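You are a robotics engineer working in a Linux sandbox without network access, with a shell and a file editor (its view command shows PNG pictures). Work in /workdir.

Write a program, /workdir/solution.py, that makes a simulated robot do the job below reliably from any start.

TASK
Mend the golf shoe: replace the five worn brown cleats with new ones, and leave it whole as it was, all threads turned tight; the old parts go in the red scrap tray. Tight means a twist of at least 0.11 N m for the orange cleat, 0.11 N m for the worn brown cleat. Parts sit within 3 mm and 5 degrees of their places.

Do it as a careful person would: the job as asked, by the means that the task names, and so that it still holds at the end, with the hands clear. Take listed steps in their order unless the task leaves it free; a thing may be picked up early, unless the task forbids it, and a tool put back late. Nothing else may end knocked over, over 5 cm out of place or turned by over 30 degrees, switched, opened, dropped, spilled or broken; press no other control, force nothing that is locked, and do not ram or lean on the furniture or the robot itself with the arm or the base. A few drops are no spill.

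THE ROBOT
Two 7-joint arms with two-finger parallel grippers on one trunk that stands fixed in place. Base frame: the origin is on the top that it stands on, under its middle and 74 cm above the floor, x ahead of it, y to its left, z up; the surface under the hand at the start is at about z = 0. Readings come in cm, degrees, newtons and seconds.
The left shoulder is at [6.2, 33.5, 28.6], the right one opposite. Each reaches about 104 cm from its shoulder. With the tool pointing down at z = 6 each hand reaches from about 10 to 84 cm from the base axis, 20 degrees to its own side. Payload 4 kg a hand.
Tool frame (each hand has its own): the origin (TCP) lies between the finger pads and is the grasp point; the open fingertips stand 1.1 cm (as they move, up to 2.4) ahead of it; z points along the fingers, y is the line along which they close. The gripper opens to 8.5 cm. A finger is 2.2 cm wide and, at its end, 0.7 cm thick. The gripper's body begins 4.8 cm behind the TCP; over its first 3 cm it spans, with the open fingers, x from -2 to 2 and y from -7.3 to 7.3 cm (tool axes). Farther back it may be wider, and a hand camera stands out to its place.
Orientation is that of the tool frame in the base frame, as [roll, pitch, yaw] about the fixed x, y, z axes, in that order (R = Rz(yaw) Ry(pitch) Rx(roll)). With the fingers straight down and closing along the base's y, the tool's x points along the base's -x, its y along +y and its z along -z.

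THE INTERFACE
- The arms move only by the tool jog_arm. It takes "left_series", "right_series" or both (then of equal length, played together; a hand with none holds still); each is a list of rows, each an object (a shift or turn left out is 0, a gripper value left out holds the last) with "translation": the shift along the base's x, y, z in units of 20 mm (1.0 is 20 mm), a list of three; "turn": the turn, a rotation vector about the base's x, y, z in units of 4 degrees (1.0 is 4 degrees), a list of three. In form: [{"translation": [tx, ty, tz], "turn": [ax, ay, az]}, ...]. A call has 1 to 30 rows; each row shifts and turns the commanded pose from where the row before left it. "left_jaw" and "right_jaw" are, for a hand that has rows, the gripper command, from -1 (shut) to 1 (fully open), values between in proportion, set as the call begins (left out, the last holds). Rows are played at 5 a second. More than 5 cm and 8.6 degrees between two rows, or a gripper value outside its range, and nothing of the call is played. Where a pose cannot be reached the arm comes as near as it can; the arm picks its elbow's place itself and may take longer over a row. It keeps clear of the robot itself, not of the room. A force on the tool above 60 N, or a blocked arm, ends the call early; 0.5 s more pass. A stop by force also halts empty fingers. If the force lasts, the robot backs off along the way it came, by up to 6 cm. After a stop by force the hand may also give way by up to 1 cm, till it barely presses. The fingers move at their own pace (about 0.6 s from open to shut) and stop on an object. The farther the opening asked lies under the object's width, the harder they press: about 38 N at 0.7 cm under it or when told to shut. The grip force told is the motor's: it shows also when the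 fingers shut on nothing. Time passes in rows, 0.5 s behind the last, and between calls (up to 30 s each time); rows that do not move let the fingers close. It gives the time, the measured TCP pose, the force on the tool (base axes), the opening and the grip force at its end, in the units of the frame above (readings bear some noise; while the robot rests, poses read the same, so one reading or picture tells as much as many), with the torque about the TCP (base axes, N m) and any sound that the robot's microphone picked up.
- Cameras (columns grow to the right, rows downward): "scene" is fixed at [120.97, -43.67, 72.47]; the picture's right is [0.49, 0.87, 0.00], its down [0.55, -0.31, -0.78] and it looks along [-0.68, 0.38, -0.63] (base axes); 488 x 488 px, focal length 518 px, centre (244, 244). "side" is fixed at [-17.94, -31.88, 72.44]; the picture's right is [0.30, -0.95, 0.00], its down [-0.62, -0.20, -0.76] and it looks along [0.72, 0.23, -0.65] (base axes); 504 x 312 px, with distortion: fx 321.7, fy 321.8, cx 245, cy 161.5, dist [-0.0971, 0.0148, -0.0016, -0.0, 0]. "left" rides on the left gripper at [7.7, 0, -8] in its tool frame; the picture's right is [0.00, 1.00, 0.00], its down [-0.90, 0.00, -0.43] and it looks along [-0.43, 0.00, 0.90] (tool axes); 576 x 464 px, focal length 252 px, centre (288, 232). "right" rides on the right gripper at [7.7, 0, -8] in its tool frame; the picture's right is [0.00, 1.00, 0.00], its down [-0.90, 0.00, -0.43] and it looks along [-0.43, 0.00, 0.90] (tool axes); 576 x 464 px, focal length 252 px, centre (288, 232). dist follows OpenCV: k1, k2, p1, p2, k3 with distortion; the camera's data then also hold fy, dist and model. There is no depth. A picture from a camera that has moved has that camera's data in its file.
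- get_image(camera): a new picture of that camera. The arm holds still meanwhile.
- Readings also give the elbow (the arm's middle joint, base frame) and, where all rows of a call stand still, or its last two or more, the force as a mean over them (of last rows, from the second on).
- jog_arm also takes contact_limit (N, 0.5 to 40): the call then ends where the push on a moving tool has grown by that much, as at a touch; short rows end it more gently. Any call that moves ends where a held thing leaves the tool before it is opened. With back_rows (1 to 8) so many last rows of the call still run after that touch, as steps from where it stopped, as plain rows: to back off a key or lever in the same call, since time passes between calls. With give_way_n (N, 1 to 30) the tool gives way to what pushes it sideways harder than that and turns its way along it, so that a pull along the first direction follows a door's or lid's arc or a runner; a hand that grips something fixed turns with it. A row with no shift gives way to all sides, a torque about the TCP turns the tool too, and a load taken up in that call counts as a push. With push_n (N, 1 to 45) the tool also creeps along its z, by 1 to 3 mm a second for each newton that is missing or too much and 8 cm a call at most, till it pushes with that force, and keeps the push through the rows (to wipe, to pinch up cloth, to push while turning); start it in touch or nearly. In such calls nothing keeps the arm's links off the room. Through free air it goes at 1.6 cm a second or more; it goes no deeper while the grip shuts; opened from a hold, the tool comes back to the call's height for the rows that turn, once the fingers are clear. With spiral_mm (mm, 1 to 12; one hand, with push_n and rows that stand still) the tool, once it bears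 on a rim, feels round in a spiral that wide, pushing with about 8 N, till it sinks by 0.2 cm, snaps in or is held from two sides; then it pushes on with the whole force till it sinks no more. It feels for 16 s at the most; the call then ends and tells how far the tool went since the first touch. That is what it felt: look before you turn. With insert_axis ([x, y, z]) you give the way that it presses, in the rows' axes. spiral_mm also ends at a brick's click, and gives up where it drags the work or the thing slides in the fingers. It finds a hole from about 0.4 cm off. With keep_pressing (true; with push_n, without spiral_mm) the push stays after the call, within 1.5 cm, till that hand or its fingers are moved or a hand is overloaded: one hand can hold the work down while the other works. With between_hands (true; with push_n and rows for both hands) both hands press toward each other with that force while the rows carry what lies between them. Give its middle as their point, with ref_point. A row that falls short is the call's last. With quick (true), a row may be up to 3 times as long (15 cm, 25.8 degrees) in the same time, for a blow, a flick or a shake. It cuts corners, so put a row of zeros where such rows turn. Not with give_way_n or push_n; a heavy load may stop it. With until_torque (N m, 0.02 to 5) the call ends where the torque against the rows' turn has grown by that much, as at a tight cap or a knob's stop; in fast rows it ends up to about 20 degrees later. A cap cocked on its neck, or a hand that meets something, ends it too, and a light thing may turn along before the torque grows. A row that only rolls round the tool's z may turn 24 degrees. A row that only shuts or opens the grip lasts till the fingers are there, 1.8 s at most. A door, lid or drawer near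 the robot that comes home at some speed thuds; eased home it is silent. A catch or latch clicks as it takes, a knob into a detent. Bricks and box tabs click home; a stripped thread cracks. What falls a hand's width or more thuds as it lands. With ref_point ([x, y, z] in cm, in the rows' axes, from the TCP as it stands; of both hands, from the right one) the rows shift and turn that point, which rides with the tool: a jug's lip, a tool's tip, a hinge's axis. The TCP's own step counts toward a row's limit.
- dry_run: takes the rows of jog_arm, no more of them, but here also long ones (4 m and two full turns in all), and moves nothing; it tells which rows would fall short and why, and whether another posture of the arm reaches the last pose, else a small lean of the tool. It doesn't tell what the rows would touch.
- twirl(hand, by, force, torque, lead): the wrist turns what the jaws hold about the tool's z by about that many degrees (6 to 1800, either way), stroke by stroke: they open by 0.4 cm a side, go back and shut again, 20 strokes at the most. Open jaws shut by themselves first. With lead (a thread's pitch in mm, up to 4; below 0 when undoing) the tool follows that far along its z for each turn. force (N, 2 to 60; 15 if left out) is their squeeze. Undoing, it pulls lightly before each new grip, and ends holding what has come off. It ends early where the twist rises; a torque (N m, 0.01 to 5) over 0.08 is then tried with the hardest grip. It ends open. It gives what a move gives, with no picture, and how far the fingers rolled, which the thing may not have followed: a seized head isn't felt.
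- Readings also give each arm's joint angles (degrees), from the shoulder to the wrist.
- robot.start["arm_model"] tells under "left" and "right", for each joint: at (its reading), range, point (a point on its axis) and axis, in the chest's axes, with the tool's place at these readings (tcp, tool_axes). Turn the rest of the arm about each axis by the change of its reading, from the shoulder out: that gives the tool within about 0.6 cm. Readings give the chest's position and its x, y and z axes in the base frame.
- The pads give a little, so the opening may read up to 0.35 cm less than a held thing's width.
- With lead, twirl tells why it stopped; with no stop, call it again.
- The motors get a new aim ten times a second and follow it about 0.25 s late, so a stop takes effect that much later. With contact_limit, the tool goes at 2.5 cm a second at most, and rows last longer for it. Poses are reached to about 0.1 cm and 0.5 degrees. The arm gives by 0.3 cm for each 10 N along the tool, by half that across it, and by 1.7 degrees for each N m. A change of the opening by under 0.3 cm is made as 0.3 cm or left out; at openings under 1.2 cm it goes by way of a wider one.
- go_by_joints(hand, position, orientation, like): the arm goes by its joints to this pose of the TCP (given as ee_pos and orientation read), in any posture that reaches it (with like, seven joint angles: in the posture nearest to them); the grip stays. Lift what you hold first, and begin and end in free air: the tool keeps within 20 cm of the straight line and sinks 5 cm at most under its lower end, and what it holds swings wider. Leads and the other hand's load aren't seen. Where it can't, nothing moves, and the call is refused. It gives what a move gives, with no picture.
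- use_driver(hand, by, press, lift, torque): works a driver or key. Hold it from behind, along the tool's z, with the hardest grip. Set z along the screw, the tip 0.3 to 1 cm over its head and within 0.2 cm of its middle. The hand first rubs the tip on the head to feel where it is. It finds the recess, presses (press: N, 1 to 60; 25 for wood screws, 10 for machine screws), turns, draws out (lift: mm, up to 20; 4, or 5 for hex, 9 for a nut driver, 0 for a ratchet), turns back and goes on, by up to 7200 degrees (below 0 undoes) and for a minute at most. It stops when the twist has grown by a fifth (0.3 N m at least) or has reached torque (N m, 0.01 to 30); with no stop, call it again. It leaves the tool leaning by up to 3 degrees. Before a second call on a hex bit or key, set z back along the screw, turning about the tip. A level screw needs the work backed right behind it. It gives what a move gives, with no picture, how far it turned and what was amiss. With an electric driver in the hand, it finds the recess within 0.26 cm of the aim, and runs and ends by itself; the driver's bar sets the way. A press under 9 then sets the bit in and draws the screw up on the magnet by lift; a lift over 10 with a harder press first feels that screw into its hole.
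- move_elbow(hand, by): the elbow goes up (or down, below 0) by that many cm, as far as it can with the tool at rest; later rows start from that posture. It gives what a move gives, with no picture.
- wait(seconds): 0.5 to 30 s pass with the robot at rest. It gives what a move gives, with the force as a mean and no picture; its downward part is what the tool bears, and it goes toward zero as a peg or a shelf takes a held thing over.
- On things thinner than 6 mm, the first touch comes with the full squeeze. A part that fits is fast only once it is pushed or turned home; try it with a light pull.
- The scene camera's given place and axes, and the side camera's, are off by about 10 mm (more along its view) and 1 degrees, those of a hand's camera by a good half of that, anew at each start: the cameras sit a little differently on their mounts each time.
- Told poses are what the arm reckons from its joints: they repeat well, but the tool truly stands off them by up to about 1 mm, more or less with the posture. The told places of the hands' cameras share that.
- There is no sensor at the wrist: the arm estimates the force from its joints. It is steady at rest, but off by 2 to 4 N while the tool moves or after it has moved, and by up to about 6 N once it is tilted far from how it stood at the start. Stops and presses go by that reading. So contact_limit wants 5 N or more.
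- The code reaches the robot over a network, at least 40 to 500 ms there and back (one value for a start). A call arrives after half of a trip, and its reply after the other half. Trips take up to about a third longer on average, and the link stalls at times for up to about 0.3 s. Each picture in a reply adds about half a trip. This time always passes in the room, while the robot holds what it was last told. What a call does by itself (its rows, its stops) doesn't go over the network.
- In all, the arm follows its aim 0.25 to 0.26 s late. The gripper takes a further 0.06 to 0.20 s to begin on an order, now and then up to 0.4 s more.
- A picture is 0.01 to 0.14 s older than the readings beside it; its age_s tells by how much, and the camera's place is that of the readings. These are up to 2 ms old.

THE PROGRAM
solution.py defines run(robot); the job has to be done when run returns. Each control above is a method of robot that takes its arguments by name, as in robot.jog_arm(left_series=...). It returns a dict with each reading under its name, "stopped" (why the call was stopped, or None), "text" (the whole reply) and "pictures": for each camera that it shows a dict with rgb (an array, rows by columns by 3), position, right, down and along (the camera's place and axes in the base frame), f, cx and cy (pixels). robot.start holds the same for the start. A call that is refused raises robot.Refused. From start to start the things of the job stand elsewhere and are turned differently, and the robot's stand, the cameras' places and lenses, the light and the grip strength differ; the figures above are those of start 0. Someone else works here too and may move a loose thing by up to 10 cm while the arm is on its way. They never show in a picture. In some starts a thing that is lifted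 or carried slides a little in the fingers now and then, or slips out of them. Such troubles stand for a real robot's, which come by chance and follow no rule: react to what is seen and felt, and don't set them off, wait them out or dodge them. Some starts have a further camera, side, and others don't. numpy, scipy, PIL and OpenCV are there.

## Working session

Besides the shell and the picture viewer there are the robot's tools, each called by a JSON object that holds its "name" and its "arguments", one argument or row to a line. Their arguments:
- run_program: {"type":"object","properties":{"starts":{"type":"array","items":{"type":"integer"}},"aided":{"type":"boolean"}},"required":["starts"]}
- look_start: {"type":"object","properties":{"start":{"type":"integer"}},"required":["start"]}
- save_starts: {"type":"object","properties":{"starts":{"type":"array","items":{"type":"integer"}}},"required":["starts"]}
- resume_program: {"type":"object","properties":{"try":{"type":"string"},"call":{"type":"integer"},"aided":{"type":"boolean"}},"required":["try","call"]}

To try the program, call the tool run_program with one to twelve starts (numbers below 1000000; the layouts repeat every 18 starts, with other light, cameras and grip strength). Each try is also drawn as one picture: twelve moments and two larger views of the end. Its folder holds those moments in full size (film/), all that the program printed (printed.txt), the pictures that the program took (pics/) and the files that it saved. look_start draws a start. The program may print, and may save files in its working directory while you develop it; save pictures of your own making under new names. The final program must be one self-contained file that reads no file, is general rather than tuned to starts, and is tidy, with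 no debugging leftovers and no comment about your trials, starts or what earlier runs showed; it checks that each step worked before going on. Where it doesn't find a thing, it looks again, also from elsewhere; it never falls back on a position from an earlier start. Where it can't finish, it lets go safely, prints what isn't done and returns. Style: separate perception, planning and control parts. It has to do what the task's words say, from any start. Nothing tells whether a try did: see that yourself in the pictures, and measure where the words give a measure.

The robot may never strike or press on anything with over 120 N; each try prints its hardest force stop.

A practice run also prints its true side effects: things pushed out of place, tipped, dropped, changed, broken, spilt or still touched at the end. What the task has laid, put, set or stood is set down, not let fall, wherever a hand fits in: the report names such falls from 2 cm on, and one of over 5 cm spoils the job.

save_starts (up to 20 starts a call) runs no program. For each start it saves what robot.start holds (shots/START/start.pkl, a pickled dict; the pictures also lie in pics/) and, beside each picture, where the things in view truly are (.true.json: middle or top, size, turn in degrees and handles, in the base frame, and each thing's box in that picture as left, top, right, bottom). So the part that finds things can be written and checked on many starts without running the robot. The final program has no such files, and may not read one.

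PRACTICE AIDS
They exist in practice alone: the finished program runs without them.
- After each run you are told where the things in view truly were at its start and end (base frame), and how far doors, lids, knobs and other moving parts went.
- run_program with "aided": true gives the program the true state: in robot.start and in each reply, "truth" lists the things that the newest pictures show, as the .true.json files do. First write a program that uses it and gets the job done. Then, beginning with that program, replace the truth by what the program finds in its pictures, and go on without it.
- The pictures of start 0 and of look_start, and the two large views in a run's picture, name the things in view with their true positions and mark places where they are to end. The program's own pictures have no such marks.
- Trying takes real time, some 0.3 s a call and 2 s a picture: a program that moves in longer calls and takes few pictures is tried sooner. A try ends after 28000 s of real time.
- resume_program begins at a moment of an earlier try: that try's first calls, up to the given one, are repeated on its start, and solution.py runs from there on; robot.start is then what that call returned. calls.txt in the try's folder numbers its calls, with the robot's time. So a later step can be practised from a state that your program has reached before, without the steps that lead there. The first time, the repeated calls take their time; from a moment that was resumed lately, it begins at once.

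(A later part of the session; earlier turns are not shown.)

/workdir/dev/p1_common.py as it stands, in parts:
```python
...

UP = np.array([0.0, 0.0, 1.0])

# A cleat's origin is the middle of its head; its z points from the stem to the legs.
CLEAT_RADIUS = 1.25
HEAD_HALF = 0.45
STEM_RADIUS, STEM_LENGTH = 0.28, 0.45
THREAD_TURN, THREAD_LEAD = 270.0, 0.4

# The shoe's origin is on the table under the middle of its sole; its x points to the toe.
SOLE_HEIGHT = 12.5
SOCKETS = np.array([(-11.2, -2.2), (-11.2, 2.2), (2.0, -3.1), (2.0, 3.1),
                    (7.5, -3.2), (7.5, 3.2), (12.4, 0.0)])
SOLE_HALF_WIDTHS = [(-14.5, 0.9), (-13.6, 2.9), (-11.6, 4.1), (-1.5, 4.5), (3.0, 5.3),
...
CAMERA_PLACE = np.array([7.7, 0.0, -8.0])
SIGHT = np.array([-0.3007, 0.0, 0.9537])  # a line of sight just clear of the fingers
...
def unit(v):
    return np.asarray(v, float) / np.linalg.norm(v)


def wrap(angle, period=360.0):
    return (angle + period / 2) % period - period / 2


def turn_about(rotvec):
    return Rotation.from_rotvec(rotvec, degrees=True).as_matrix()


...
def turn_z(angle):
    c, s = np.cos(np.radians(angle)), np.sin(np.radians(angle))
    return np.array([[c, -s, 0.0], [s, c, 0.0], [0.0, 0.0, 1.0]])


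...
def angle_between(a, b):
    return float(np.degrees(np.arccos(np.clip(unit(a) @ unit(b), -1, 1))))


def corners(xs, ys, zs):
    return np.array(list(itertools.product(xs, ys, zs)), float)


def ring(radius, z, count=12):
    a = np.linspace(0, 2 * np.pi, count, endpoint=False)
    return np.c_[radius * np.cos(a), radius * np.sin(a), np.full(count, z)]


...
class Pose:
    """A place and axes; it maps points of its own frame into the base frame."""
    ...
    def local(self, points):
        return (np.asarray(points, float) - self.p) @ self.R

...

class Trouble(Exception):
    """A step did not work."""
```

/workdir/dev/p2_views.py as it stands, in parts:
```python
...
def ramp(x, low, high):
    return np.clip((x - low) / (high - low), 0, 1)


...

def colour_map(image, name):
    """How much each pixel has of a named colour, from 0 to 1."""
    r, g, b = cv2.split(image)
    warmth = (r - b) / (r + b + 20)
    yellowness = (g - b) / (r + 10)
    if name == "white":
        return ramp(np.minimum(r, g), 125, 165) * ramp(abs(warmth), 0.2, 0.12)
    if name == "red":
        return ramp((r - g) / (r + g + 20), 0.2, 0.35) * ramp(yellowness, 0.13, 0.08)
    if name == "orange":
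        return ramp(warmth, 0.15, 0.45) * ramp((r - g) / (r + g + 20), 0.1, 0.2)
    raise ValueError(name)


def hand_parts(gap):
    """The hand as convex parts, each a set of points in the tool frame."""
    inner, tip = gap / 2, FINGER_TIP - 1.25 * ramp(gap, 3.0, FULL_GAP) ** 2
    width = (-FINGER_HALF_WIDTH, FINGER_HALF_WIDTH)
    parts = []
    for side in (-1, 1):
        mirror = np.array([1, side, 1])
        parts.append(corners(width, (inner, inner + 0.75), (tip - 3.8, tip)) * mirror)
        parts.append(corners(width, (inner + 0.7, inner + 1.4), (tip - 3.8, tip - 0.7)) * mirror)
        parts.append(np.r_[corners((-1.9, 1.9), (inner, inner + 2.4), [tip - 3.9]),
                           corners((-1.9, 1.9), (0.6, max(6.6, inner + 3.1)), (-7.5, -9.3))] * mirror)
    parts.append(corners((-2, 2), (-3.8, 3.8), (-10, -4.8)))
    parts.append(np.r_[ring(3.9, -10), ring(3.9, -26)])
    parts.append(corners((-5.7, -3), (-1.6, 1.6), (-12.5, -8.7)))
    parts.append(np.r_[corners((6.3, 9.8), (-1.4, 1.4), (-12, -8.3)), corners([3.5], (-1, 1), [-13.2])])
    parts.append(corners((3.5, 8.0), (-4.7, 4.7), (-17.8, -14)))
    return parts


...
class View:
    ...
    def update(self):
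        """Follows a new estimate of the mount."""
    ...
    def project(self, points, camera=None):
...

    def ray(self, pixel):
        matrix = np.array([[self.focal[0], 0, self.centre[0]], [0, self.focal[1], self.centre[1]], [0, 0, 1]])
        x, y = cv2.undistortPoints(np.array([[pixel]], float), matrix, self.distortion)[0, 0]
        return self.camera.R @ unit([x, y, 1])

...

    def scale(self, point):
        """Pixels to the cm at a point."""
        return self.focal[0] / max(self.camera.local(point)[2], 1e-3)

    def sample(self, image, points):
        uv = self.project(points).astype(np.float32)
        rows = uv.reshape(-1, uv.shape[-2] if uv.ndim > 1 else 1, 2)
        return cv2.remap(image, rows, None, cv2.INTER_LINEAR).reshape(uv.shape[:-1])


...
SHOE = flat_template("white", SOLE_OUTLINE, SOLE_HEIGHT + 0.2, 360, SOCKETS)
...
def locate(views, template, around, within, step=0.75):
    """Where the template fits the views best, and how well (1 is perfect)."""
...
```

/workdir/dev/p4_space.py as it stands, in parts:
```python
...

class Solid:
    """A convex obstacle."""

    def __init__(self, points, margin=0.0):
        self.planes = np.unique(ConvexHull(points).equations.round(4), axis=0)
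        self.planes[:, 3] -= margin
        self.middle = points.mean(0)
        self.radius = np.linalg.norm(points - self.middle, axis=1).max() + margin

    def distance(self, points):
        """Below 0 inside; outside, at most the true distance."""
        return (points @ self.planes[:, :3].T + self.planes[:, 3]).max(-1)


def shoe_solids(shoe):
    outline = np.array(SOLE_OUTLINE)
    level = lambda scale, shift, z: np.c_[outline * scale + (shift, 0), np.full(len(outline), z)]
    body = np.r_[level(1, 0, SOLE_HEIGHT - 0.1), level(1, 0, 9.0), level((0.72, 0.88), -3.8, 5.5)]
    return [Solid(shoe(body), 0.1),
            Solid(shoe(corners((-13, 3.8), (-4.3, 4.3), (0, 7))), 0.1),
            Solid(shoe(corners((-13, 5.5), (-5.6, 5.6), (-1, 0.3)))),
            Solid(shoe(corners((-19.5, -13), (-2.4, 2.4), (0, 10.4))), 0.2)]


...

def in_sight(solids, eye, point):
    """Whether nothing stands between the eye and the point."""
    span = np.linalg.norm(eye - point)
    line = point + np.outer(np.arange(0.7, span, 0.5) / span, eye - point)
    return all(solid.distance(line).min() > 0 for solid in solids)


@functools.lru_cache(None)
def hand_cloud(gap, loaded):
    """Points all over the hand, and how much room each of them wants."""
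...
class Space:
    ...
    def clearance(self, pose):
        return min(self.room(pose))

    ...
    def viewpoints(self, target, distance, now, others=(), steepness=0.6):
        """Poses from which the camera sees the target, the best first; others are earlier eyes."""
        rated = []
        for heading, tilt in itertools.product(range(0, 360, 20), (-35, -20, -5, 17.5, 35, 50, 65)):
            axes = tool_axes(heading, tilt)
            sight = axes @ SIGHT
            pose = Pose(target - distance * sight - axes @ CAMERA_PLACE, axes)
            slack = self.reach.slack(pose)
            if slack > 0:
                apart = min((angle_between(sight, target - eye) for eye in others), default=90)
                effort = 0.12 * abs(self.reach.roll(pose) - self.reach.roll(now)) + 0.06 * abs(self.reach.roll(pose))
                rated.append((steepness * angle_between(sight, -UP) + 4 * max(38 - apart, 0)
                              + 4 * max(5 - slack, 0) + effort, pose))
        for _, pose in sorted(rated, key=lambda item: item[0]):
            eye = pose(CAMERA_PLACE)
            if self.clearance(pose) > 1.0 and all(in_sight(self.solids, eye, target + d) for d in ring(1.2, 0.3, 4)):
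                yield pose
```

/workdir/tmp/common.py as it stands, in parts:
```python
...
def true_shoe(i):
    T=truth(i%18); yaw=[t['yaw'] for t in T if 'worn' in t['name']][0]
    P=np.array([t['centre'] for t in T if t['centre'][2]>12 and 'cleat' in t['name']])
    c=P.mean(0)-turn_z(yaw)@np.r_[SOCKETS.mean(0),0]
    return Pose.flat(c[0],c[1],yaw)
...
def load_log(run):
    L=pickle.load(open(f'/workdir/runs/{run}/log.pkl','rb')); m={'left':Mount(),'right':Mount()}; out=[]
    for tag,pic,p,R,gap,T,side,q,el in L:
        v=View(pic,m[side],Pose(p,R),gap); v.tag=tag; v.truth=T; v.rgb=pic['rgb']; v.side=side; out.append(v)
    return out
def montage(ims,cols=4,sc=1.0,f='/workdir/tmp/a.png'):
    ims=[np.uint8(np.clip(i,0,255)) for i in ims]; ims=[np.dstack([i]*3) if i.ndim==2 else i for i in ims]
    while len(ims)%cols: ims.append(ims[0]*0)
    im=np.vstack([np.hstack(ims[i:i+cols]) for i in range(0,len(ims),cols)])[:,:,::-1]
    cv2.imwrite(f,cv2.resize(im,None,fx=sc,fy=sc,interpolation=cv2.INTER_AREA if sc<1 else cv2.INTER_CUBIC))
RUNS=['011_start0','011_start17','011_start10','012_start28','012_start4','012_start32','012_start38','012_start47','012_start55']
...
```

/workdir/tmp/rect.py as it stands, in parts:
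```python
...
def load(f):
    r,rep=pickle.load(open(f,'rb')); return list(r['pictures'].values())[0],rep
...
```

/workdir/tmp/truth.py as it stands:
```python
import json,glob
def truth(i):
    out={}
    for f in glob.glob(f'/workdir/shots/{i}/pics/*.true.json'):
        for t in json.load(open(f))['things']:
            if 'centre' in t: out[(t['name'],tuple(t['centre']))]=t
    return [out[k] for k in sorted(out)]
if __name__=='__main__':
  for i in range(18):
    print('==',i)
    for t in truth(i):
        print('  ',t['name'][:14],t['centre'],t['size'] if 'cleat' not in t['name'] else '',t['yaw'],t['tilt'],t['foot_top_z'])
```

View /workdir/tmp/a.png

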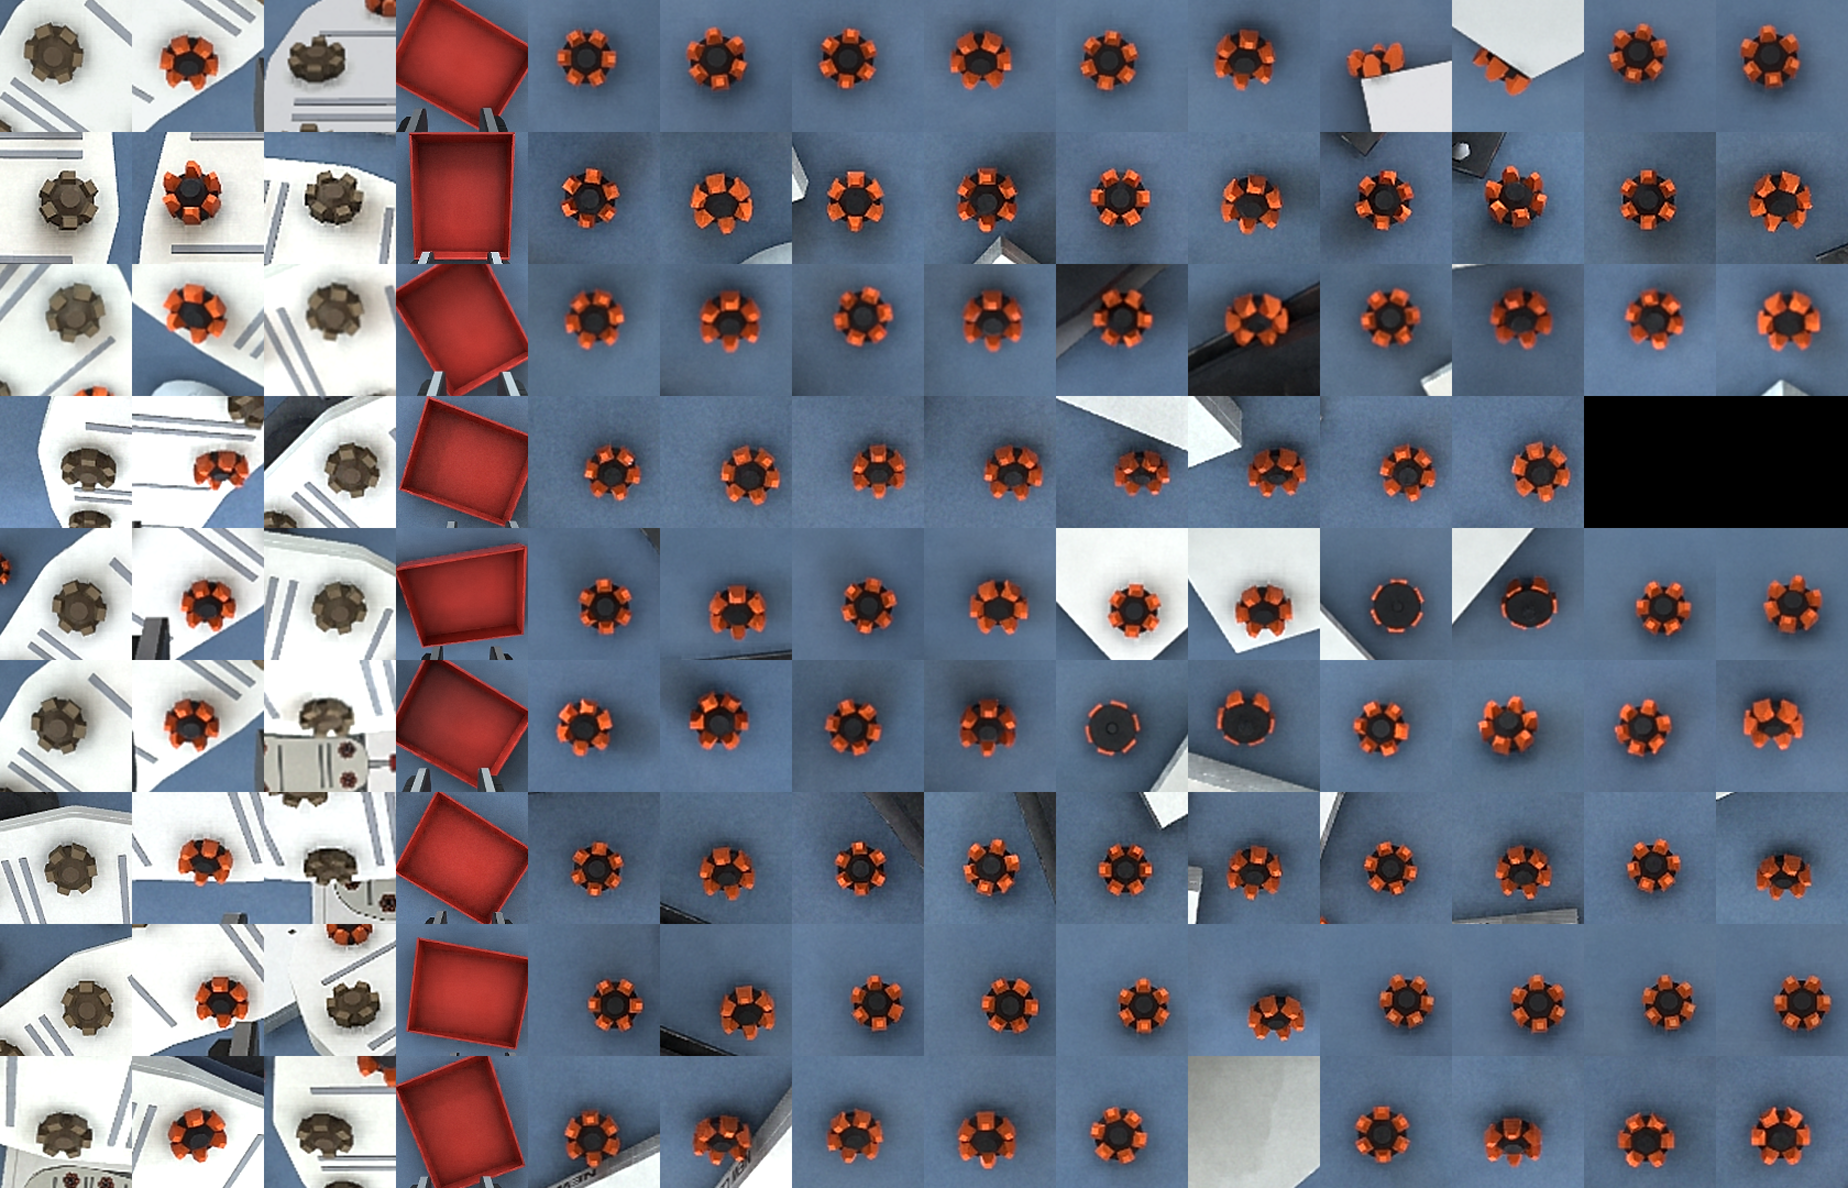

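```bash
cd /workdir && python3 - <<'E'
s=open('dev/p4_space.py').read()
solid=s[s.index('class Solid:'):s.index('def shoe_solids')]
s=s.replace(solid,'')
open('dev/p4_space.py','w').write(s)
solid=solid.rstrip()+'''

    def entry(self, eye, rays):
        """How far along each ray the solid begins; infinite where the ray misses it."""
        slope = rays @ self.planes[:, :3].T
        reach = -(self.planes[:, :3] @ eye + self.planes[:, 3]) / np.where(slope == 0, 1e-9, slope)
        first, last = np.where(slope < 0, reach, 0).max(-1), np.where(slope >= 0, reach, np.inf).min(-1)
        return np.where(first < last, first, np.inf)


'''
c=open('dev/p1_common.py').read()
c=c.replace('class Trouble(Exception):',solid+'class Trouble(Exception):')
c=c.replace('UP = np.array([0.0, 0.0, 1.0])\n','UP = np.array([0.0, 0.0, 1.0])\nNEW, WORN, EMPTY = "new", "worn", "empty"\n')
c=c.replace('THREAD_TURN, THREAD_LEAD = 270.0, 0.4\n','''THREAD_TURN, THREAD_LEAD = 270.0, 0.4
# A leg's sections (z, inner radius, outer radius, half width); a worn leg lacks the last.
LEG = [(-0.25, 0.62, 1.25, 0.38), (0.13, 0.85, 1.28, 0.33), (0.45, 1.0, 1.27, 0.15)]
# The stem, the disc and the hub, each as two circles (radius, z).
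BODY = [[(STEM_RADIUS, -0.9), (STEM_RADIUS, -0.45)], [(1.2, -0.45), (1.2, -0.25)], [(0.8, -0.25), (0.42, 0.1)]]
''')
open('dev/p1_common.py','w').write(c)
v=open('dev/p2_views.py').read()
old=v[v.index('def colour_map'):v.index('def hand_parts')]
new='''def colour_map(image, name):
    """How much each pixel has of a named colour, from 0 to 1."""
    r, g, b = cv2.split(image)
    warmth, redness, yellowness = (r - b) / (r + b + 20), (r - g) / (r + g + 20), (g - b) / (r + 10)
    if name == "white":
        return ramp(np.minimum(r, g), 125, 165) * ramp(abs(warmth), 0.2, 0.12)
    if name == "red":
        return ramp(redness, 0.2, 0.35) * ramp(yellowness, 0.13, 0.08)
    if name == "orange":
        return ramp(warmth, 0.15, 0.45) * ramp(redness, 0.12, 0.22) * (1 - colour_map(image, "red"))
    if name == "brown":
        return ramp(warmth, 0.04, 0.12) * ramp(redness, 0.24, 0.15) * ramp(b, 170, 120)
    if name == "black":
        return ramp(warmth, -0.13, -0.07) * ramp(warmth, 0.45, 0.15) * ramp(np.maximum(r, b), 120, 75)
    raise ValueError(name)


'''
v=v.replace(old,new)
old=v[v.index('    def ray(self, pixel):'):v.index('    def scale(self, point):')]
v=v.replace(old,'')
open('dev/p2_views.py','w').write(v)
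s=open('dev/p4_space.py').read()
old=s[s.index('def in_sight'):s.index('@functools.lru_cache(None)\ndef hand_cloud')]
s=s.replace(old,'')
s=s.replace('''            eye = pose(CAMERA_PLACE)
            if self.clearance(pose) > 1.0 and all(in_sight(self.solids, eye, target + d) for d in ring(1.2, 0.3, 4)):
''','''            if self.clearance(pose) > 1.0 and in_sight(self.solids, pose(CAMERA_PLACE), target + ring(1.2, 0.3, 6)).all():
''')
open('dev/p4_space.py','w').write(s)
E
cat > dev/p3_cleats.py <<'E'


# ---- Cleats: found by drawing them and comparing the drawing with the pictures --------

def in_sight(solids, eye, points, allowance=0.7):
    """For each point, whether no solid begins more than the allowance in front of it."""
    span = np.linalg.norm(points - eye, axis=-1)
    rays = (points - eye) / span[..., None]
    return np.min([solid.entry(eye, rays) for solid in solids] + [span], axis=0) > span - allowance


@functools.lru_cache(None)
def cleat_parts(kind):
    """The stem, the disc, the hub and the six legs, as convex sets of points."""
    leg = np.vstack([corners((inner, outer), (-half, half), [z]) for z, inner, outer, half in
                     (LEG if kind == NEW else LEG[:2] + LEG[1:2])])
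    body = [np.vstack([ring(radius, z, 18) for radius, z in part]) for part in BODY]
    return body + [leg @ turn_z(60 * k).T for k in range(6)]


class Patch:
    """The part of a view around a cleat, in two layers: its legs' colour and its whole shape."""
    SIZE, HALF, FINE = 56, 2.3, 3

    def __init__(self, view, centre, kind, solids=()):
        self.view, self.kind = view, kind
        self.frame = Pose(centre, look_along(centre - view.camera.p))
        line = ((np.arange(self.SIZE) + 0.5) / self.SIZE * 2 - 1) * self.HALF
        x, y = np.meshgrid(line, line)
        points = self.frame(np.dstack([x, y, np.zeros_like(x)]))
        colour = lambda name: view.sample(view.colour(name), points)
        self.weight = view.sample(view.free, points) * ramp(np.hypot(x, y), self.HALF, self.HALF - 0.4)
        self.shown = cv2.erode(np.float32(in_sight(solids, view.camera.p, points, 0.4)), np.ones((3, 3)))
        if kind == NEW:
            self.layers = np.dstack([colour("orange"), np.minimum(colour("orange") + colour("black"), 1)])
            dark_ground = cv2.dilate(np.float32(colour("black") > 0.5) * (np.hypot(x, y) > 1.9), np.ones((15, 15)))
            self.weights = np.dstack([self.weight, 0.7 * self.weight * (1 - dark_ground)])
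        else:
            self.layers, self.weights = colour("brown")[..., None], self.weight[..., None]
        self.layers = self.soften(self.layers)
        self.points, self.eye = points, self.frame.local(view.camera.p)

    @staticmethod
    def soften(layers, blur=0.8):
        return cv2.GaussianBlur(np.float32(layers), (0, 0), blur).reshape(layers.shape)

    def draw(self, pose):
        parts = [self.frame.local(pose(part)) for part in cleat_parts(self.kind)]
        crown = sorted(range(2, 9), key=lambda i: -parts[i][:, 2].mean())
        order = [0, 1] + crown if pose.local(self.view.camera.p)[2] > LEG[0][0] else crown + [1, 0]
        size = self.SIZE * self.FINE
        canvas = np.zeros((size, size, 2), np.uint8)
        for i in order:
            flat = parts[i][:, :2] / (1 - parts[i][:, 2:] / self.eye[2])
            outline = cv2.convexHull(np.int32(((flat / self.HALF + 1) * size / 2 - 0.5) * 16))
            cv2.fillConvexPoly(canvas, outline, (255 if i > 2 else 0, 255), shift=4)
        drawing = cv2.resize(canvas, (self.SIZE, self.SIZE), interpolation=cv2.INTER_AREA) / np.float32(255)
        drawing = self.soften(drawing if self.kind == NEW else drawing[..., 1:])
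        return np.maximum(drawing * self.shown[..., None], np.minimum(drawing, self.layers))

    def misfit(self, pose):
        return ((self.draw(pose) - self.layers) * self.weights).ravel()

    def match(self, pose):
        """1 if the cleat is seen just there, 0 if nothing like it is."""
        drawn, seen = self.draw(pose) * self.weights, self.layers * self.weights
        return float((2 * (drawn * seen).sum((0, 1)) / (1 + (drawn ** 2 + seen ** 2).sum((0, 1)))).min())

    def middle(self):
        """The middle of what has the cleat's colours, and its area in square cm."""
        mass = (self.layers * self.weights).max(-1)
        return (mass[..., None] * self.points).sum((0, 1)) / max(mass.sum(), 1e-6), mass.mean() * 4 * self.HALF ** 2


def look_along(direction):
    """Axes whose z is the direction."""
    z = unit(direction)
    x = unit(np.cross(z, np.eye(3)[np.argmin(abs(z))]))
    return np.column_stack([x, np.cross(z, x), z])


def fit_cleat(patches, guess, leeway=(1, 1, 1, 30, 30), axes=np.eye(3), rounds=10):
    """Moves the guess till it fits; the leeway is for shifts along the axes and turns about their x and y."""
    steps = np.array([0.04, 0.04, 0.04, 2.0, 2.0, 2.0])
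    stiffness = 1.5 * steps / np.r_[leeway, 100]

    def pose_of(x):
        d = x * steps
        return Pose(guess.p + axes @ d[:3], turn_about(axes @ (d[3], d[4], 0)) @ guess.R @ turn_z(d[5]))

    def residuals(x):
        return np.concatenate([patch.misfit(pose_of(x)) for patch in patches] + [x * stiffness])

    x, now = np.zeros(6), residuals(np.zeros(6))
    for _ in range(rounds):
        slopes = np.column_stack([(residuals(x + e) - residuals(x - e)) / 2 for e in np.eye(6)])
        step = np.linalg.solve(slopes.T @ slopes + 0.01 * np.eye(6), -slopes.T @ now)
        tried = min(((x + k * step, residuals(x + k * step)) for k in (0.5, 1, 2)), key=lambda t: t[1] @ t[1])
        if tried[1] @ tried[1] > 0.997 * (now @ now):
            break
        x, now = tried
    return pose_of(x), float(now @ now)


def best_fit(patches, guesses, keep=2, **options):
    """Fits the most promising guesses; gives the best pose and its worst match."""
    promising = sorted(guesses, key=lambda g: sum(np.sum(patch.misfit(g) ** 2) for patch in patches))[:keep]
    pose, _ = min((fit_cleat(patches, g, **options) for g in promising), key=lambda fit: fit[1])
    return pose, min(patch.match(pose) for patch in patches)


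def spins(centre, axis):
    return [Pose(centre, look_along(axis) @ turn_z(spin)) for spin in (0, 15, 30, 45)]


def centred_patch(view, centre, kind, solids=()):
    """A patch whose middle has been moved across the line of sight onto the cleat's colours."""
    patch = Patch(view, centre, kind, solids)
    for _ in range(3):
        middle, area = patch.middle()
        if area < 0.3:
            break
        patch = Patch(view, middle, kind, solids)
    return patch


def socket_state(views, socket):
    """What a socket holds, or None if no view shows it."""
    points, amounts = socket + np.r_[ring(0.85, 0.5, 18), ring(1.0, 0.5, 18)], []
    for view in views:
        if view.sample(view.free, points).mean() > 0.7:
            amounts.append([view.sample(view.colour(name), points).mean() for name in ("orange", "brown", "white")])
    return (NEW, WORN, EMPTY)[int(np.argmax(np.mean(amounts, axis=0) * (1.5, 1, 1)))] if amounts else None


def calibrate(views, shoe):
    """Finds the camera's mount and the shoe's pose from the cleats on the sole; gives that pose and the misfit."""
    mount, seats = views[0].mount, np.c_[SOCKETS, np.full(len(SOCKETS), SOLE_HEIGHT + HEAD_HALF)]
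    sightings = []
    for view, seat in itertools.product(views, seats):
        centre = shoe(seat)
        if view.sample(view.free, centre + ring(1.5, 0)).min() > 0.5 and angle_between(view.camera.p - centre, UP) < 62:
            patch = max((centred_patch(view, centre, kind) for kind in (NEW, WORN)),
                        key=lambda p: (p.layers[..., 0] * p.weight).sum())
            across = look_along(patch.frame.axis)
            pose, match = best_fit([patch], spins(patch.frame.p, UP), 1, leeway=(1, 1, 0.02, 0.3, 0.3), axes=across)
            if match > 0.85:
                sightings.append((view, seat, view.project(pose.p)))
    if len(sightings) < 10:
        raise Trouble("too few cleats seen on the sole")

    def pixel_errors(x):
        correction, sole = Pose(x[:3], turn_about(x[3:6])), Pose.flat(*x[6:])
        return np.array([view.project(sole(seat), view.told @ correction) - pixel for view, seat, pixel in sightings])

    def residuals(x):
        return np.r_[pixel_errors(x).ravel() / 0.5, x[:3] / 0.6, x[3:6] / 0.7, x[9] / 0.1]

    first = np.r_[mount.error, shoe.p[:2], shoe.yaw, 0]
    x = least_squares(residuals, least_squares(residuals, first).x, loss="soft_l1").x
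    mount.error, mount.known = x[:6], True
    for view in views:
        view.update()
    return Pose.flat(*x[6:]), float(np.median(np.linalg.norm(pixel_errors(x), axis=1)))
E
cat > tmp/t3.py <<'E'
exec(open('/workdir/tmp/common.py').read())
out={}
for run in RUNS:
    V=load_log(run); i=int(run.split('start')[1]); sh=true_shoe(i); t=time.time()
    high=[v for v in V if v.tag=='high']; cal=[v for v in V if v.tag=='cal']
    s0,_=locate(high,SHOE,sh.p,8)
    s,e=calibrate(cal,s0); e1=V[0].mount.error.copy()
    s,e2=calibrate(cal,s)
    print(run,s.p-sh.p,round(wrap(s.yaw-sh.yaw),2),round(e,2),round(e2,2),V[0].mount.error,abs(V[0].mount.error-e1).max().round(2),[socket_state(cal,s((*q,SOLE_HEIGHT)))[0] for q in SOCKETS],round(time.time()-t,1))
    out[run]=(V[0].mount.error,s.p,s.yaw)
pickle.dump(out,open('/workdir/tmp/cal.pkl','wb'))
E
python3 tmp/t3.py
```

```text
011_start0 [0.08 0.06 0.07] -0.1 0.17 0.17 [ 0.42  0.17  0.87 -0.05 -0.    0.46] 0.04 ['w', 'w', 'n', 'w', 'w', 'w', 'n'] 1.9
011_start17 [-0.11  0.    0.1 ] -0.09 0.18 0.28 [ 0.33 -0.1   0.98  0.16 -0.79  0.03] 0.02 ['w', 'w', 'n', 'w', 'w', 'w', 'n'] 2.0
011_start10 [ 0.08 -0.08  0.12] -0.08 0.29 0.33 [-0.26  0.45  0.78 -0.08  0.46 -0.34] 0.04 ['w', 'w', 'n', 'w', 'w', 'w', 'n'] 1.6
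012_start28 [-0.01 -0.01  0.08] 0.19 0.2 0.21 [-0.98 -0.38 -0.15  0.08 -0.11  0.32] 0.06 ['w', 'w', 'n', 'w', 'w', 'w', 'n'] 1.4
012_start4 [ 0.05 -0.05  0.01] -0.2 0.28 0.22 [-0.52 -0.68 -0.25 -0.23  0.4  -0.57] 0.08 ['w', 'w', 'n', 'w', 'w', 'w', 'n'] 1.6
012_start32 [-0.13 -0.07  0.08] 0.15 0.55 0.5 [ 0.28  0.03 -0.   -0.32  0.06  0.15] 0.03 ['w', 'w', 'n', 'w', 'w', 'w', 'n'] 1.8
012_start38 [0.1  0.06 0.12] -0.16 0.3 0.28 [ 0.12 -0.33 -0.94  0.13 -0.47 -1.22] 0.1 ['w', 'w', 'n', 'w', 'w', 'w', 'n'] 1.9
012_start47 [ 0.01 -0.06  0.11] 0.02 0.27 0.18 [-0.79 -0.54 -0.71  0.06 -0.3   0.27] 0.06 ['w', 'w', 'n', 'w', 'w', 'w', 'n'] 1.9
012_start55 [ 0.03 -0.01  0.11] 0.08 0.27 0.3 [ 0.01 -0.64  0.14  0.06  0.4   0.23] 0.02 ['w', 'w', 'n', 'w', 'w', 'w', 'n'] 1.9
```

```bash
cd /workdir && cat >> tmp/common.py <<'E'
def cal_log(run):
    V=load_log(run); e,p,yaw=pickle.load(open('/workdir/tmp/cal.pkl','rb'))[run]
    V[0].mount.error=e; V[0].mount.known=True
    for v in V: v.update()
    return V,Pose.flat(p[0],p[1],yaw,p[2])
def loose_sets(V):
    T={tuple(t['centre']):t for v in V for t in v.truth or [] if 'orange' in t['name'] and 'centre' in t and t['centre'][2]<5}
    for c,t in sorted(T.items()):
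        vs=[v for v in V if v.tag=='loose' and np.linalg.norm(np.cross(np.array(c)-v.told.p,v.tool.R@SIGHT))<0.8]
        if len(vs)>=2: yield np.array(c),t,vs
def show_fit(patches,pose):
    out=[]
    for p in patches:
        d=p.draw(pose); im=np.dstack([p.view.sample(p.view.image[...,k].copy(),p.points) for k in range(3)])
        out+=[im,np.dstack([p.layers[...,0],d[...,0],d[...,0]])*255,np.dstack([p.layers[...,-1],d[...,-1],d[...,-1]])*255*p.weights[...,-1:].clip(0.3,1)]
    return out
E
cat > tmp/t4.py <<'E'
exec(open('/workdir/tmp/common.py').read())
S=[]
for run in RUNS:
    V,sh=cal_log(run)
    for c,t,vs in loose_sets(V):
        if t['tilt'] not in (0,180) or (run=='012_start55' and abs(c[0]-32.5)<.1): continue
        ax=UP if t['tilt']==0 else -UP; c=c+(0,0,0.2 if t['tilt']==0 else -0.25)
        P=[Patch(v,c,NEW) for v in vs]; pose,m=best_fit(P,spins(c,ax),1)
        if m>0.8: S.append([P,pose,c,ax])
    cal=[v for v in V if v.tag=='cal']
    for k in (3,4,2,6):
        c=sh((*SOCKETS[k],12.95)); kind=NEW if k in (2,6) else WORN
        vs=[v for v in cal if v.sample(v.free,c+ring(1.6,0)).min()>.5 and v.scale(c)>10][:3]
        if len(vs)<2: continue
        P=[Patch(v,c,kind) for v in vs]; pose,m=best_fit(P,spins(c,UP),1); c[2]=12.95
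        if m>0.8: S.append([P,pose,c,UP])
print(len(S))
def setp(x):
    global LEG,BODY
    LEG=[(x[0],x[1],x[2],x[3]),(x[4],x[5],x[6],x[7]),(0.45,x[8],x[9],x[10])]
    BODY=[[(STEM_RADIUS,x[11]-.45),(STEM_RADIUS,x[11])],[(x[12],x[11]),(x[12],x[0])],[(x[13],x[0]),(x[14],x[15])]]
    cleat_parts.cache_clear()
x=np.array([*LEG[0],*LEG[1],*LEG[2][1:],BODY[1][0][1],BODY[1][0][0],BODY[2][0][0],*BODY[2][1]])
def res(x):
    setp(x); return np.concatenate([p.misfit(s[1]) for s in S for p in s[0]])
x0=x.copy()
for it in range(7):
    r=res(x); J=np.column_stack([(res(x+.025*e)-res(x-.025*e))/.05 for e in np.eye(len(x))])
    x=x+1.3*np.linalg.solve(J.T@J+300*np.eye(len(x)),-J.T@r-100*(x-x0)); setp(x)
    for s in S: s[1],_=fit_cleat(s[0],s[1],rounds=3)
    print(it,round(r@r),x)
for name,sel in (('table',lambda s:s[2][2]<1 and s[3][2]>0),('flip',lambda s:s[3][2]<0),('solenew',lambda s:s[2][2]>10 and s[0][0].kind==NEW),('soleworn',lambda s:s[0][0].kind==WORN)):
    E=np.array([[*(s[1].p-s[2]),angle_between(s[1].axis,s[3]),min(p.match(s[1]) for p in s[0])] for s in S if sel(s)]); print(name,len(E),E.mean(0),E.std(0),abs(E).max(0))
montage([im for s in S[::4] for im in show_fit(s[0][:2],s[1])],18,1.8)
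E
time python3 tmp/t4.py
```

```text
75
0 10085 [-0.26  0.61  1.22  0.34  0.11  0.85  1.2   0.28  0.94  1.2   0.06 -0.54  1.13  0.79  0.58  0.11]
1 4167 [-0.27  0.6   1.21  0.34  0.11  0.86  1.18  0.28  0.85  1.2   0.03 -0.52  1.11  0.75  0.56  0.14]
2 3494 [-0.29  0.6   1.2   0.34  0.11  0.78  1.17  0.27  0.77  1.19  0.02 -0.5   1.11  0.73  0.55  0.15]
3 3220 [-0.3   0.61  1.2   0.34  0.12  0.73  1.18  0.27  0.75  1.2   0.01 -0.49  1.11  0.73  0.55  0.16]
4 3129 [-0.31  0.62  1.19  0.34  0.12  0.68  1.18  0.27  0.76  1.2   0.   -0.48  1.11  0.73  0.54  0.16]
5 3010 [-0.33  0.63  1.19  0.34  0.13  0.63  1.18  0.26  0.82  1.2   0.01 -0.47  1.11  0.74  0.55  0.16]
6 2928 [-0.33  0.63  1.18  0.34  0.12  0.64  1.18  0.27  0.83  1.2   0.02 -0.46  1.11  0.74  0.56  0.16]
table 38 [ 0.   -0.03  0.1   2.16  0.97] [0.1  0.05 0.09 1.05 0.01] [0.29 0.14 0.29 4.52 0.98]/workdir/tmp/t4.py:33: RuntimeWarning: Mean of empty slice.
  E=np.array([[*(s[1].p-s[2]),angle_between(s[1].axis,s[3]),min(p.match(s[1]) for p in s[0])] for s in S if sel(s)]); print(name,len(E),E.mean(0),E.std(0),abs(E).max(0))
numpy/_core/_methods.py:144: RuntimeWarning: invalid value encountered in scalar divide
  ret = ret.dtype.type(ret / rcount)
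numpy/_core/_methods.py:222: RuntimeWarning: Degrees of freedom <= 0 for slice
  ret = _var(a, axis=axis, dtype=dtype, out=out, ddof=ddof,
numpy/_core/_methods.py:180: RuntimeWarning: invalid value encountered in divide
  arrmean = um.true_divide(arrmean, div, out=arrmean,
numpy/_core/_methods.py:214: RuntimeWarning: invalid value encountered in scalar divide
  ret = ret.dtype.type(ret / rcount)
Traceback (most recent call last):
  File "/workdir/tmp/t4.py", line 33, in <module>
    E=np.array([[*(s[1].p-s[2]),angle_between(s[1].axis,s[3]),min(p.match(s[1]) for p in s[0])] for s in S if sel(s)]); print(name,len(E),E.mean(0),E.std(0),abs(E).max(0))
                                                                                                                                                             ~~~~~~~~~~^^^
ValueError: zero-size array to reduction operation maximum which has no identity

real	0m34.165s
user	0m50.260s
sys	0m2.058s
```

View /workdir/tmp/a.png

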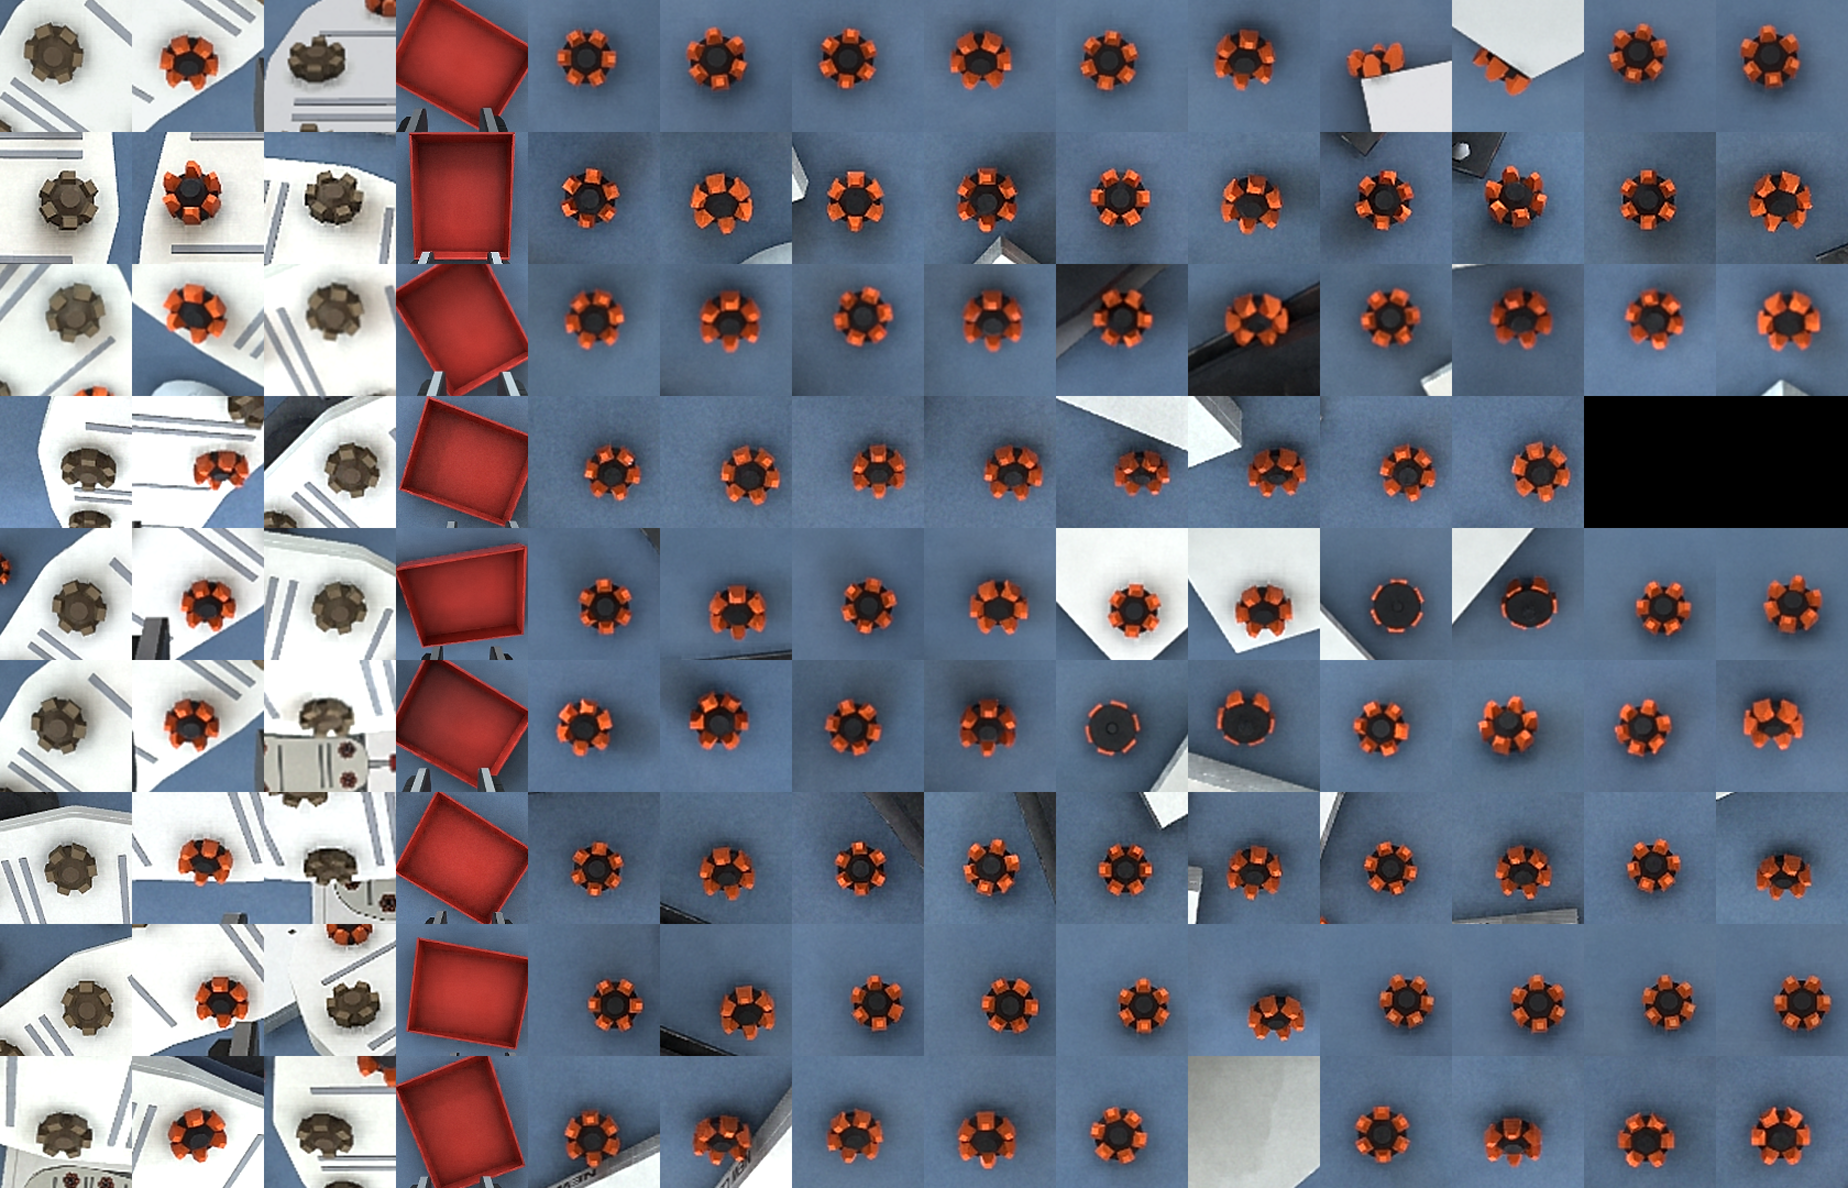

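```bash
cd /workdir && python3 - <<'E'
import re
c=open('dev/p1_common.py').read()
c=re.sub(r'LEG = .*','LEG = [(-0.3, 0.62, 1.19, 0.34), (0.1, 0.75, 1.19, 0.28), (0.38, 0.95, 1.19, 0.12)]',c)
c=re.sub(r'BODY = .*','BODY = [[(STEM_RADIUS, -0.9), (STEM_RADIUS, -0.45)], [(1.11, -0.45), (1.11, -0.3)], [(0.75, -0.3), (0.5, 0.16)]]',c)
open('dev/p1_common.py','w').write(c)
t=open('tmp/t4.py').read()
t=t.replace("(0.45,x[8],x[9],x[10])","(x[11],x[8],x[9],x[10])").replace("[(STEM_RADIUS,x[11]-.45),(STEM_RADIUS,x[11])],[(x[12],x[11])","[(STEM_RADIUS,-.9),(STEM_RADIUS,-.45)],[(x[12],-.45)").replace("BODY[1][0][1],BODY[1][0][0]","LEG[2][0],BODY[1][0][0]").replace("if m>0.8: S.append([P,pose,c,ax])","if m>0.8 or ax[2]<0: S+=[[P,pose,c,ax] for _ in range(1 if ax[2]>0 else 4)]").replace("-100*(x-x0)","-200*(x-x0)")
t+='''
import re
c=open('/workdir/dev/p1_common.py').read(); x=x.round(2).tolist(); setp(x)
c=re.sub(r'LEG = .*','LEG = '+str(LEG),c); c=re.sub(r'BODY = .*','BODY = '+str(BODY).replace('0.28,','STEM_RADIUS,'),c)
open('/workdir/dev/p1_common.py','w').write(c)
'''
open('tmp/t4.py','w').write(t)
E
export OMP_NUM_THREADS=1; python3 tmp/t3.py >/dev/null; python3 tmp/t4.py | tail -5;  python3 tmp/t3.py; python3 tmp/t4.py | tail -6; grep -n "^LEG\|^BODY" dev/p1_common.py
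```

```text
6 3287 [-0.41  0.63  1.18  0.34  0.06  0.64  1.18  0.28  0.78  1.2   0.11  0.3   1.11  0.75  0.54  0.14]
table 38 [ 0.   -0.03  0.15  2.21  0.97] [0.1  0.05 0.1  1.39 0.01] [0.29 0.14 0.33 7.21 0.98]
flip 8 [-0.05 -0.06 -0.22  5.27  0.81] [0.15 0.01 0.08 2.05 0.02] [0.2  0.08 0.3  7.32 0.84]
solenew 18 [-0.    0.01  0.02  1.55  0.97] [0.02 0.02 0.02 1.07 0.01] [0.04 0.04 0.05 4.42 0.99]
soleworn 18 [-0.01 -0.01  0.05  2.38  0.99] [0.01 0.01 0.02 1.37 0.  ] [0.02 0.03 0.09 5.02 1.  ]
011_start0 [0.08 0.06 0.12] -0.09 0.16 0.15 [ 0.43  0.12  0.87 -0.2  -0.02  0.44] 0.04 ['w', 'w', 'n', 'w', 'w', 'w', 'n'] 2.2
011_start17 [-0.11  0.01  0.18] -0.09 0.24 0.3 [ 0.33 -0.09  0.97  0.16 -0.81  0.05] 0.02 ['w', 'w', 'n', 'w', 'w', 'w', 'n'] 2.3
011_start10 [ 0.08 -0.08  0.19] -0.06 0.25 0.28 [-0.25  0.42  0.78 -0.16  0.44 -0.34] 0.01 ['w', 'w', 'n', 'w', 'w', 'w', 'n'] 1.8
012_start28 [-0.01 -0.02  0.13] 0.14 0.14 0.17 [-0.96 -0.39 -0.14  0.09 -0.16  0.33] 0.03 ['w', 'w', 'n', 'w', 'w', 'w', 'n'] 1.6
012_start4 [ 0.05 -0.05  0.05] -0.2 0.22 0.23 [-0.52 -0.73 -0.24 -0.34  0.4  -0.58] 0.05 ['w', 'w', 'n', 'w', 'w', 'w', 'n'] 2.2
012_start32 [-0.13 -0.06  0.13] 0.14 0.45 0.53 [ 0.27 -0.02  0.01 -0.44  0.08  0.15] 0.04 ['w', 'w', 'n', 'w', 'w', 'w', 'n'] 2.2
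012_start38 [0.1  0.06 0.18] -0.18 0.29 0.27 [ 0.13 -0.35 -0.94  0.07 -0.49 -1.2 ] 0.08 ['w', 'w', 'n', 'w', 'w', 'w', 'n'] 2.2
012_start47 [ 0.01 -0.07  0.18] 0.01 0.18 0.18 [-0.79 -0.57 -0.72 -0.01 -0.3   0.27] 0.04 ['w', 'w', 'n', 'w', 'w', 'w', 'n'] 2.0
012_start55 [ 0.03 -0.01  0.15] 0.03 0.27 0.26 [ 0.03 -0.7   0.15 -0.07  0.36  0.28] 0.04 ['w', 'w', 'n', 'w', 'w', 'w', 'n'] 2.1
5 3292 [-0.5   0.64  1.17  0.33 -0.01  0.63  1.19  0.27  0.78  1.2   0.11  0.23  1.11  0.75  0.54  0.05]
6 3292 [-0.51  0.64  1.17  0.33 -0.01  0.64  1.19  0.27  0.79  1.2   0.1   0.23  1.11  0.76  0.54  0.06]
table 38 [ 0.   -0.03  0.22  2.02  0.97] [0.11 0.05 0.1  1.03 0.01] [0.29 0.15 0.41 4.57 0.98]
flip 8 [-0.06 -0.05 -0.28  5.48  0.8 ] [0.14 0.01 0.09 1.87 0.02] [0.2  0.06 0.37 7.35 0.82]
solenew 18 [-0.    0.01  0.06  1.67  0.97] [0.01 0.02 0.02 1.26 0.01] [0.03 0.04 0.08 4.4  0.99]
soleworn 18 [-0.01 -0.01  0.08  2.31  0.99] [0.01 0.01 0.02 1.33 0.  ] [0.03 0.04 0.11 4.85 1.  ]
29:LEG = [(-0.51, 0.64, 1.17, 0.33), (-0.01, 0.64, 1.19, 0.27), (0.23, 0.79, 1.2, 0.1)]
31:BODY = [[(STEM_RADIUS, -0.9), (STEM_RADIUS, -0.45)], [(1.11, -0.45), (1.11, -0.51)], [(0.76, -0.51), (0.54, 0.06)]]
```

```bash
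cd /workdir && python3 - <<'E'
import re
c=open('dev/p1_common.py').read()
c=re.sub(r'LEG = .*','LEG = [(-0.28, 0.64, 1.17, 0.33), (0.21, 0.64, 1.19, 0.27), (0.45, 0.8, 1.2, 0.1)]',c)
c=re.sub(r'BODY = .*','BODY = [[(STEM_RADIUS, -0.9), (STEM_RADIUS, -0.45)], [(1.05, -0.45), (1.11, -0.28)], [(0.76, -0.28), (0.54, 0.28)]]',c)
open('dev/p1_common.py','w').write(c)
E
export OMP_NUM_THREADS=1; python3 tmp/t3.py | cut -c1-90; python3 - <<'E'
exec(open('/workdir/tmp/common.py').read())
ims=[]
for run in ('012_start4','012_start32','011_start10'):
    V,sh=cal_log(run)
    for c,t,vs in list(loose_sets(V))[2:4]:
        ax=UP if t['tilt']==0 else -UP; c=c+(0,0,0.2 if t['tilt']==0 else -0.25)
        P=[Patch(v,c,NEW) for v in vs]; pose,m=best_fit(P,spins(c,ax),1); print(c,pose.p-c,angle_between(pose.axis,ax),m); ims+=show_fit(P[:2],pose)
montage(ims,12,2.6)
E
```

```text
011_start0 [ 0.08  0.06 -0.  ] -0.11 0.15 0.14 [ 0.43  0.14  0.87 -0.13 -0.02  0.45] 0.02 
011_start17 [-0.11  0.    0.04] -0.09 0.21 0.24 [ 0.33 -0.09  0.97  0.18 -0.8   0.05] 0.03
011_start10 [ 0.08 -0.08  0.06] -0.07 0.28 0.27 [-0.26  0.46  0.78 -0.09  0.44 -0.33] 0.03
012_start28 [-0.01 -0.02  0.02] 0.16 0.16 0.14 [-0.97 -0.36 -0.15  0.13 -0.13  0.33] 0.04 
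012_start4 [ 0.05 -0.06 -0.05] -0.21 0.25 0.22 [-0.51 -0.68 -0.26 -0.26  0.39 -0.59] 0.05 
012_start32 [-0.12 -0.06  0.01] 0.14 0.47 0.46 [ 0.27  0.02  0.01 -0.36  0.08  0.13] 0.05 
012_start38 [0.1  0.06 0.05] -0.17 0.27 0.28 [ 0.13 -0.34 -0.94  0.12 -0.48 -1.22] 0.08 ['
012_start47 [ 0.01 -0.07  0.04] 0.01 0.17 0.17 [-0.8  -0.55 -0.72  0.04 -0.29  0.27] 0.03 
012_start55 [ 0.03 -0.01  0.03] 0.06 0.23 0.28 [ 0.02 -0.66  0.14  0.03  0.38  0.25] 0.02 
[ 60.7 -17.7   2.2] [ 0.02 -0.1  -0.08] 1.660938492772112 0.9741034849999174
[ 75.8  -11.5    0.45] [ 0.1  -0.08 -0.12] 6.545398060656647 0.8131673094225701
[73.2  -3.9   0.45] [-0.2  -0.05  0.02] 4.107169843451602 0.7813782615510192
[77.1  7.4  0.9] [-0.25 -0.09 -0.18] 0.9127798511722803 0.971027178756001
[ 25.7 -18.    0.9] [0.1  0.   0.14] 2.970723592229375 0.9456803238416538
[ 26.5 -41.8   0.9] [ 0.08 -0.08  0.09] 1.3338084189954615 0.9629402600467502
```

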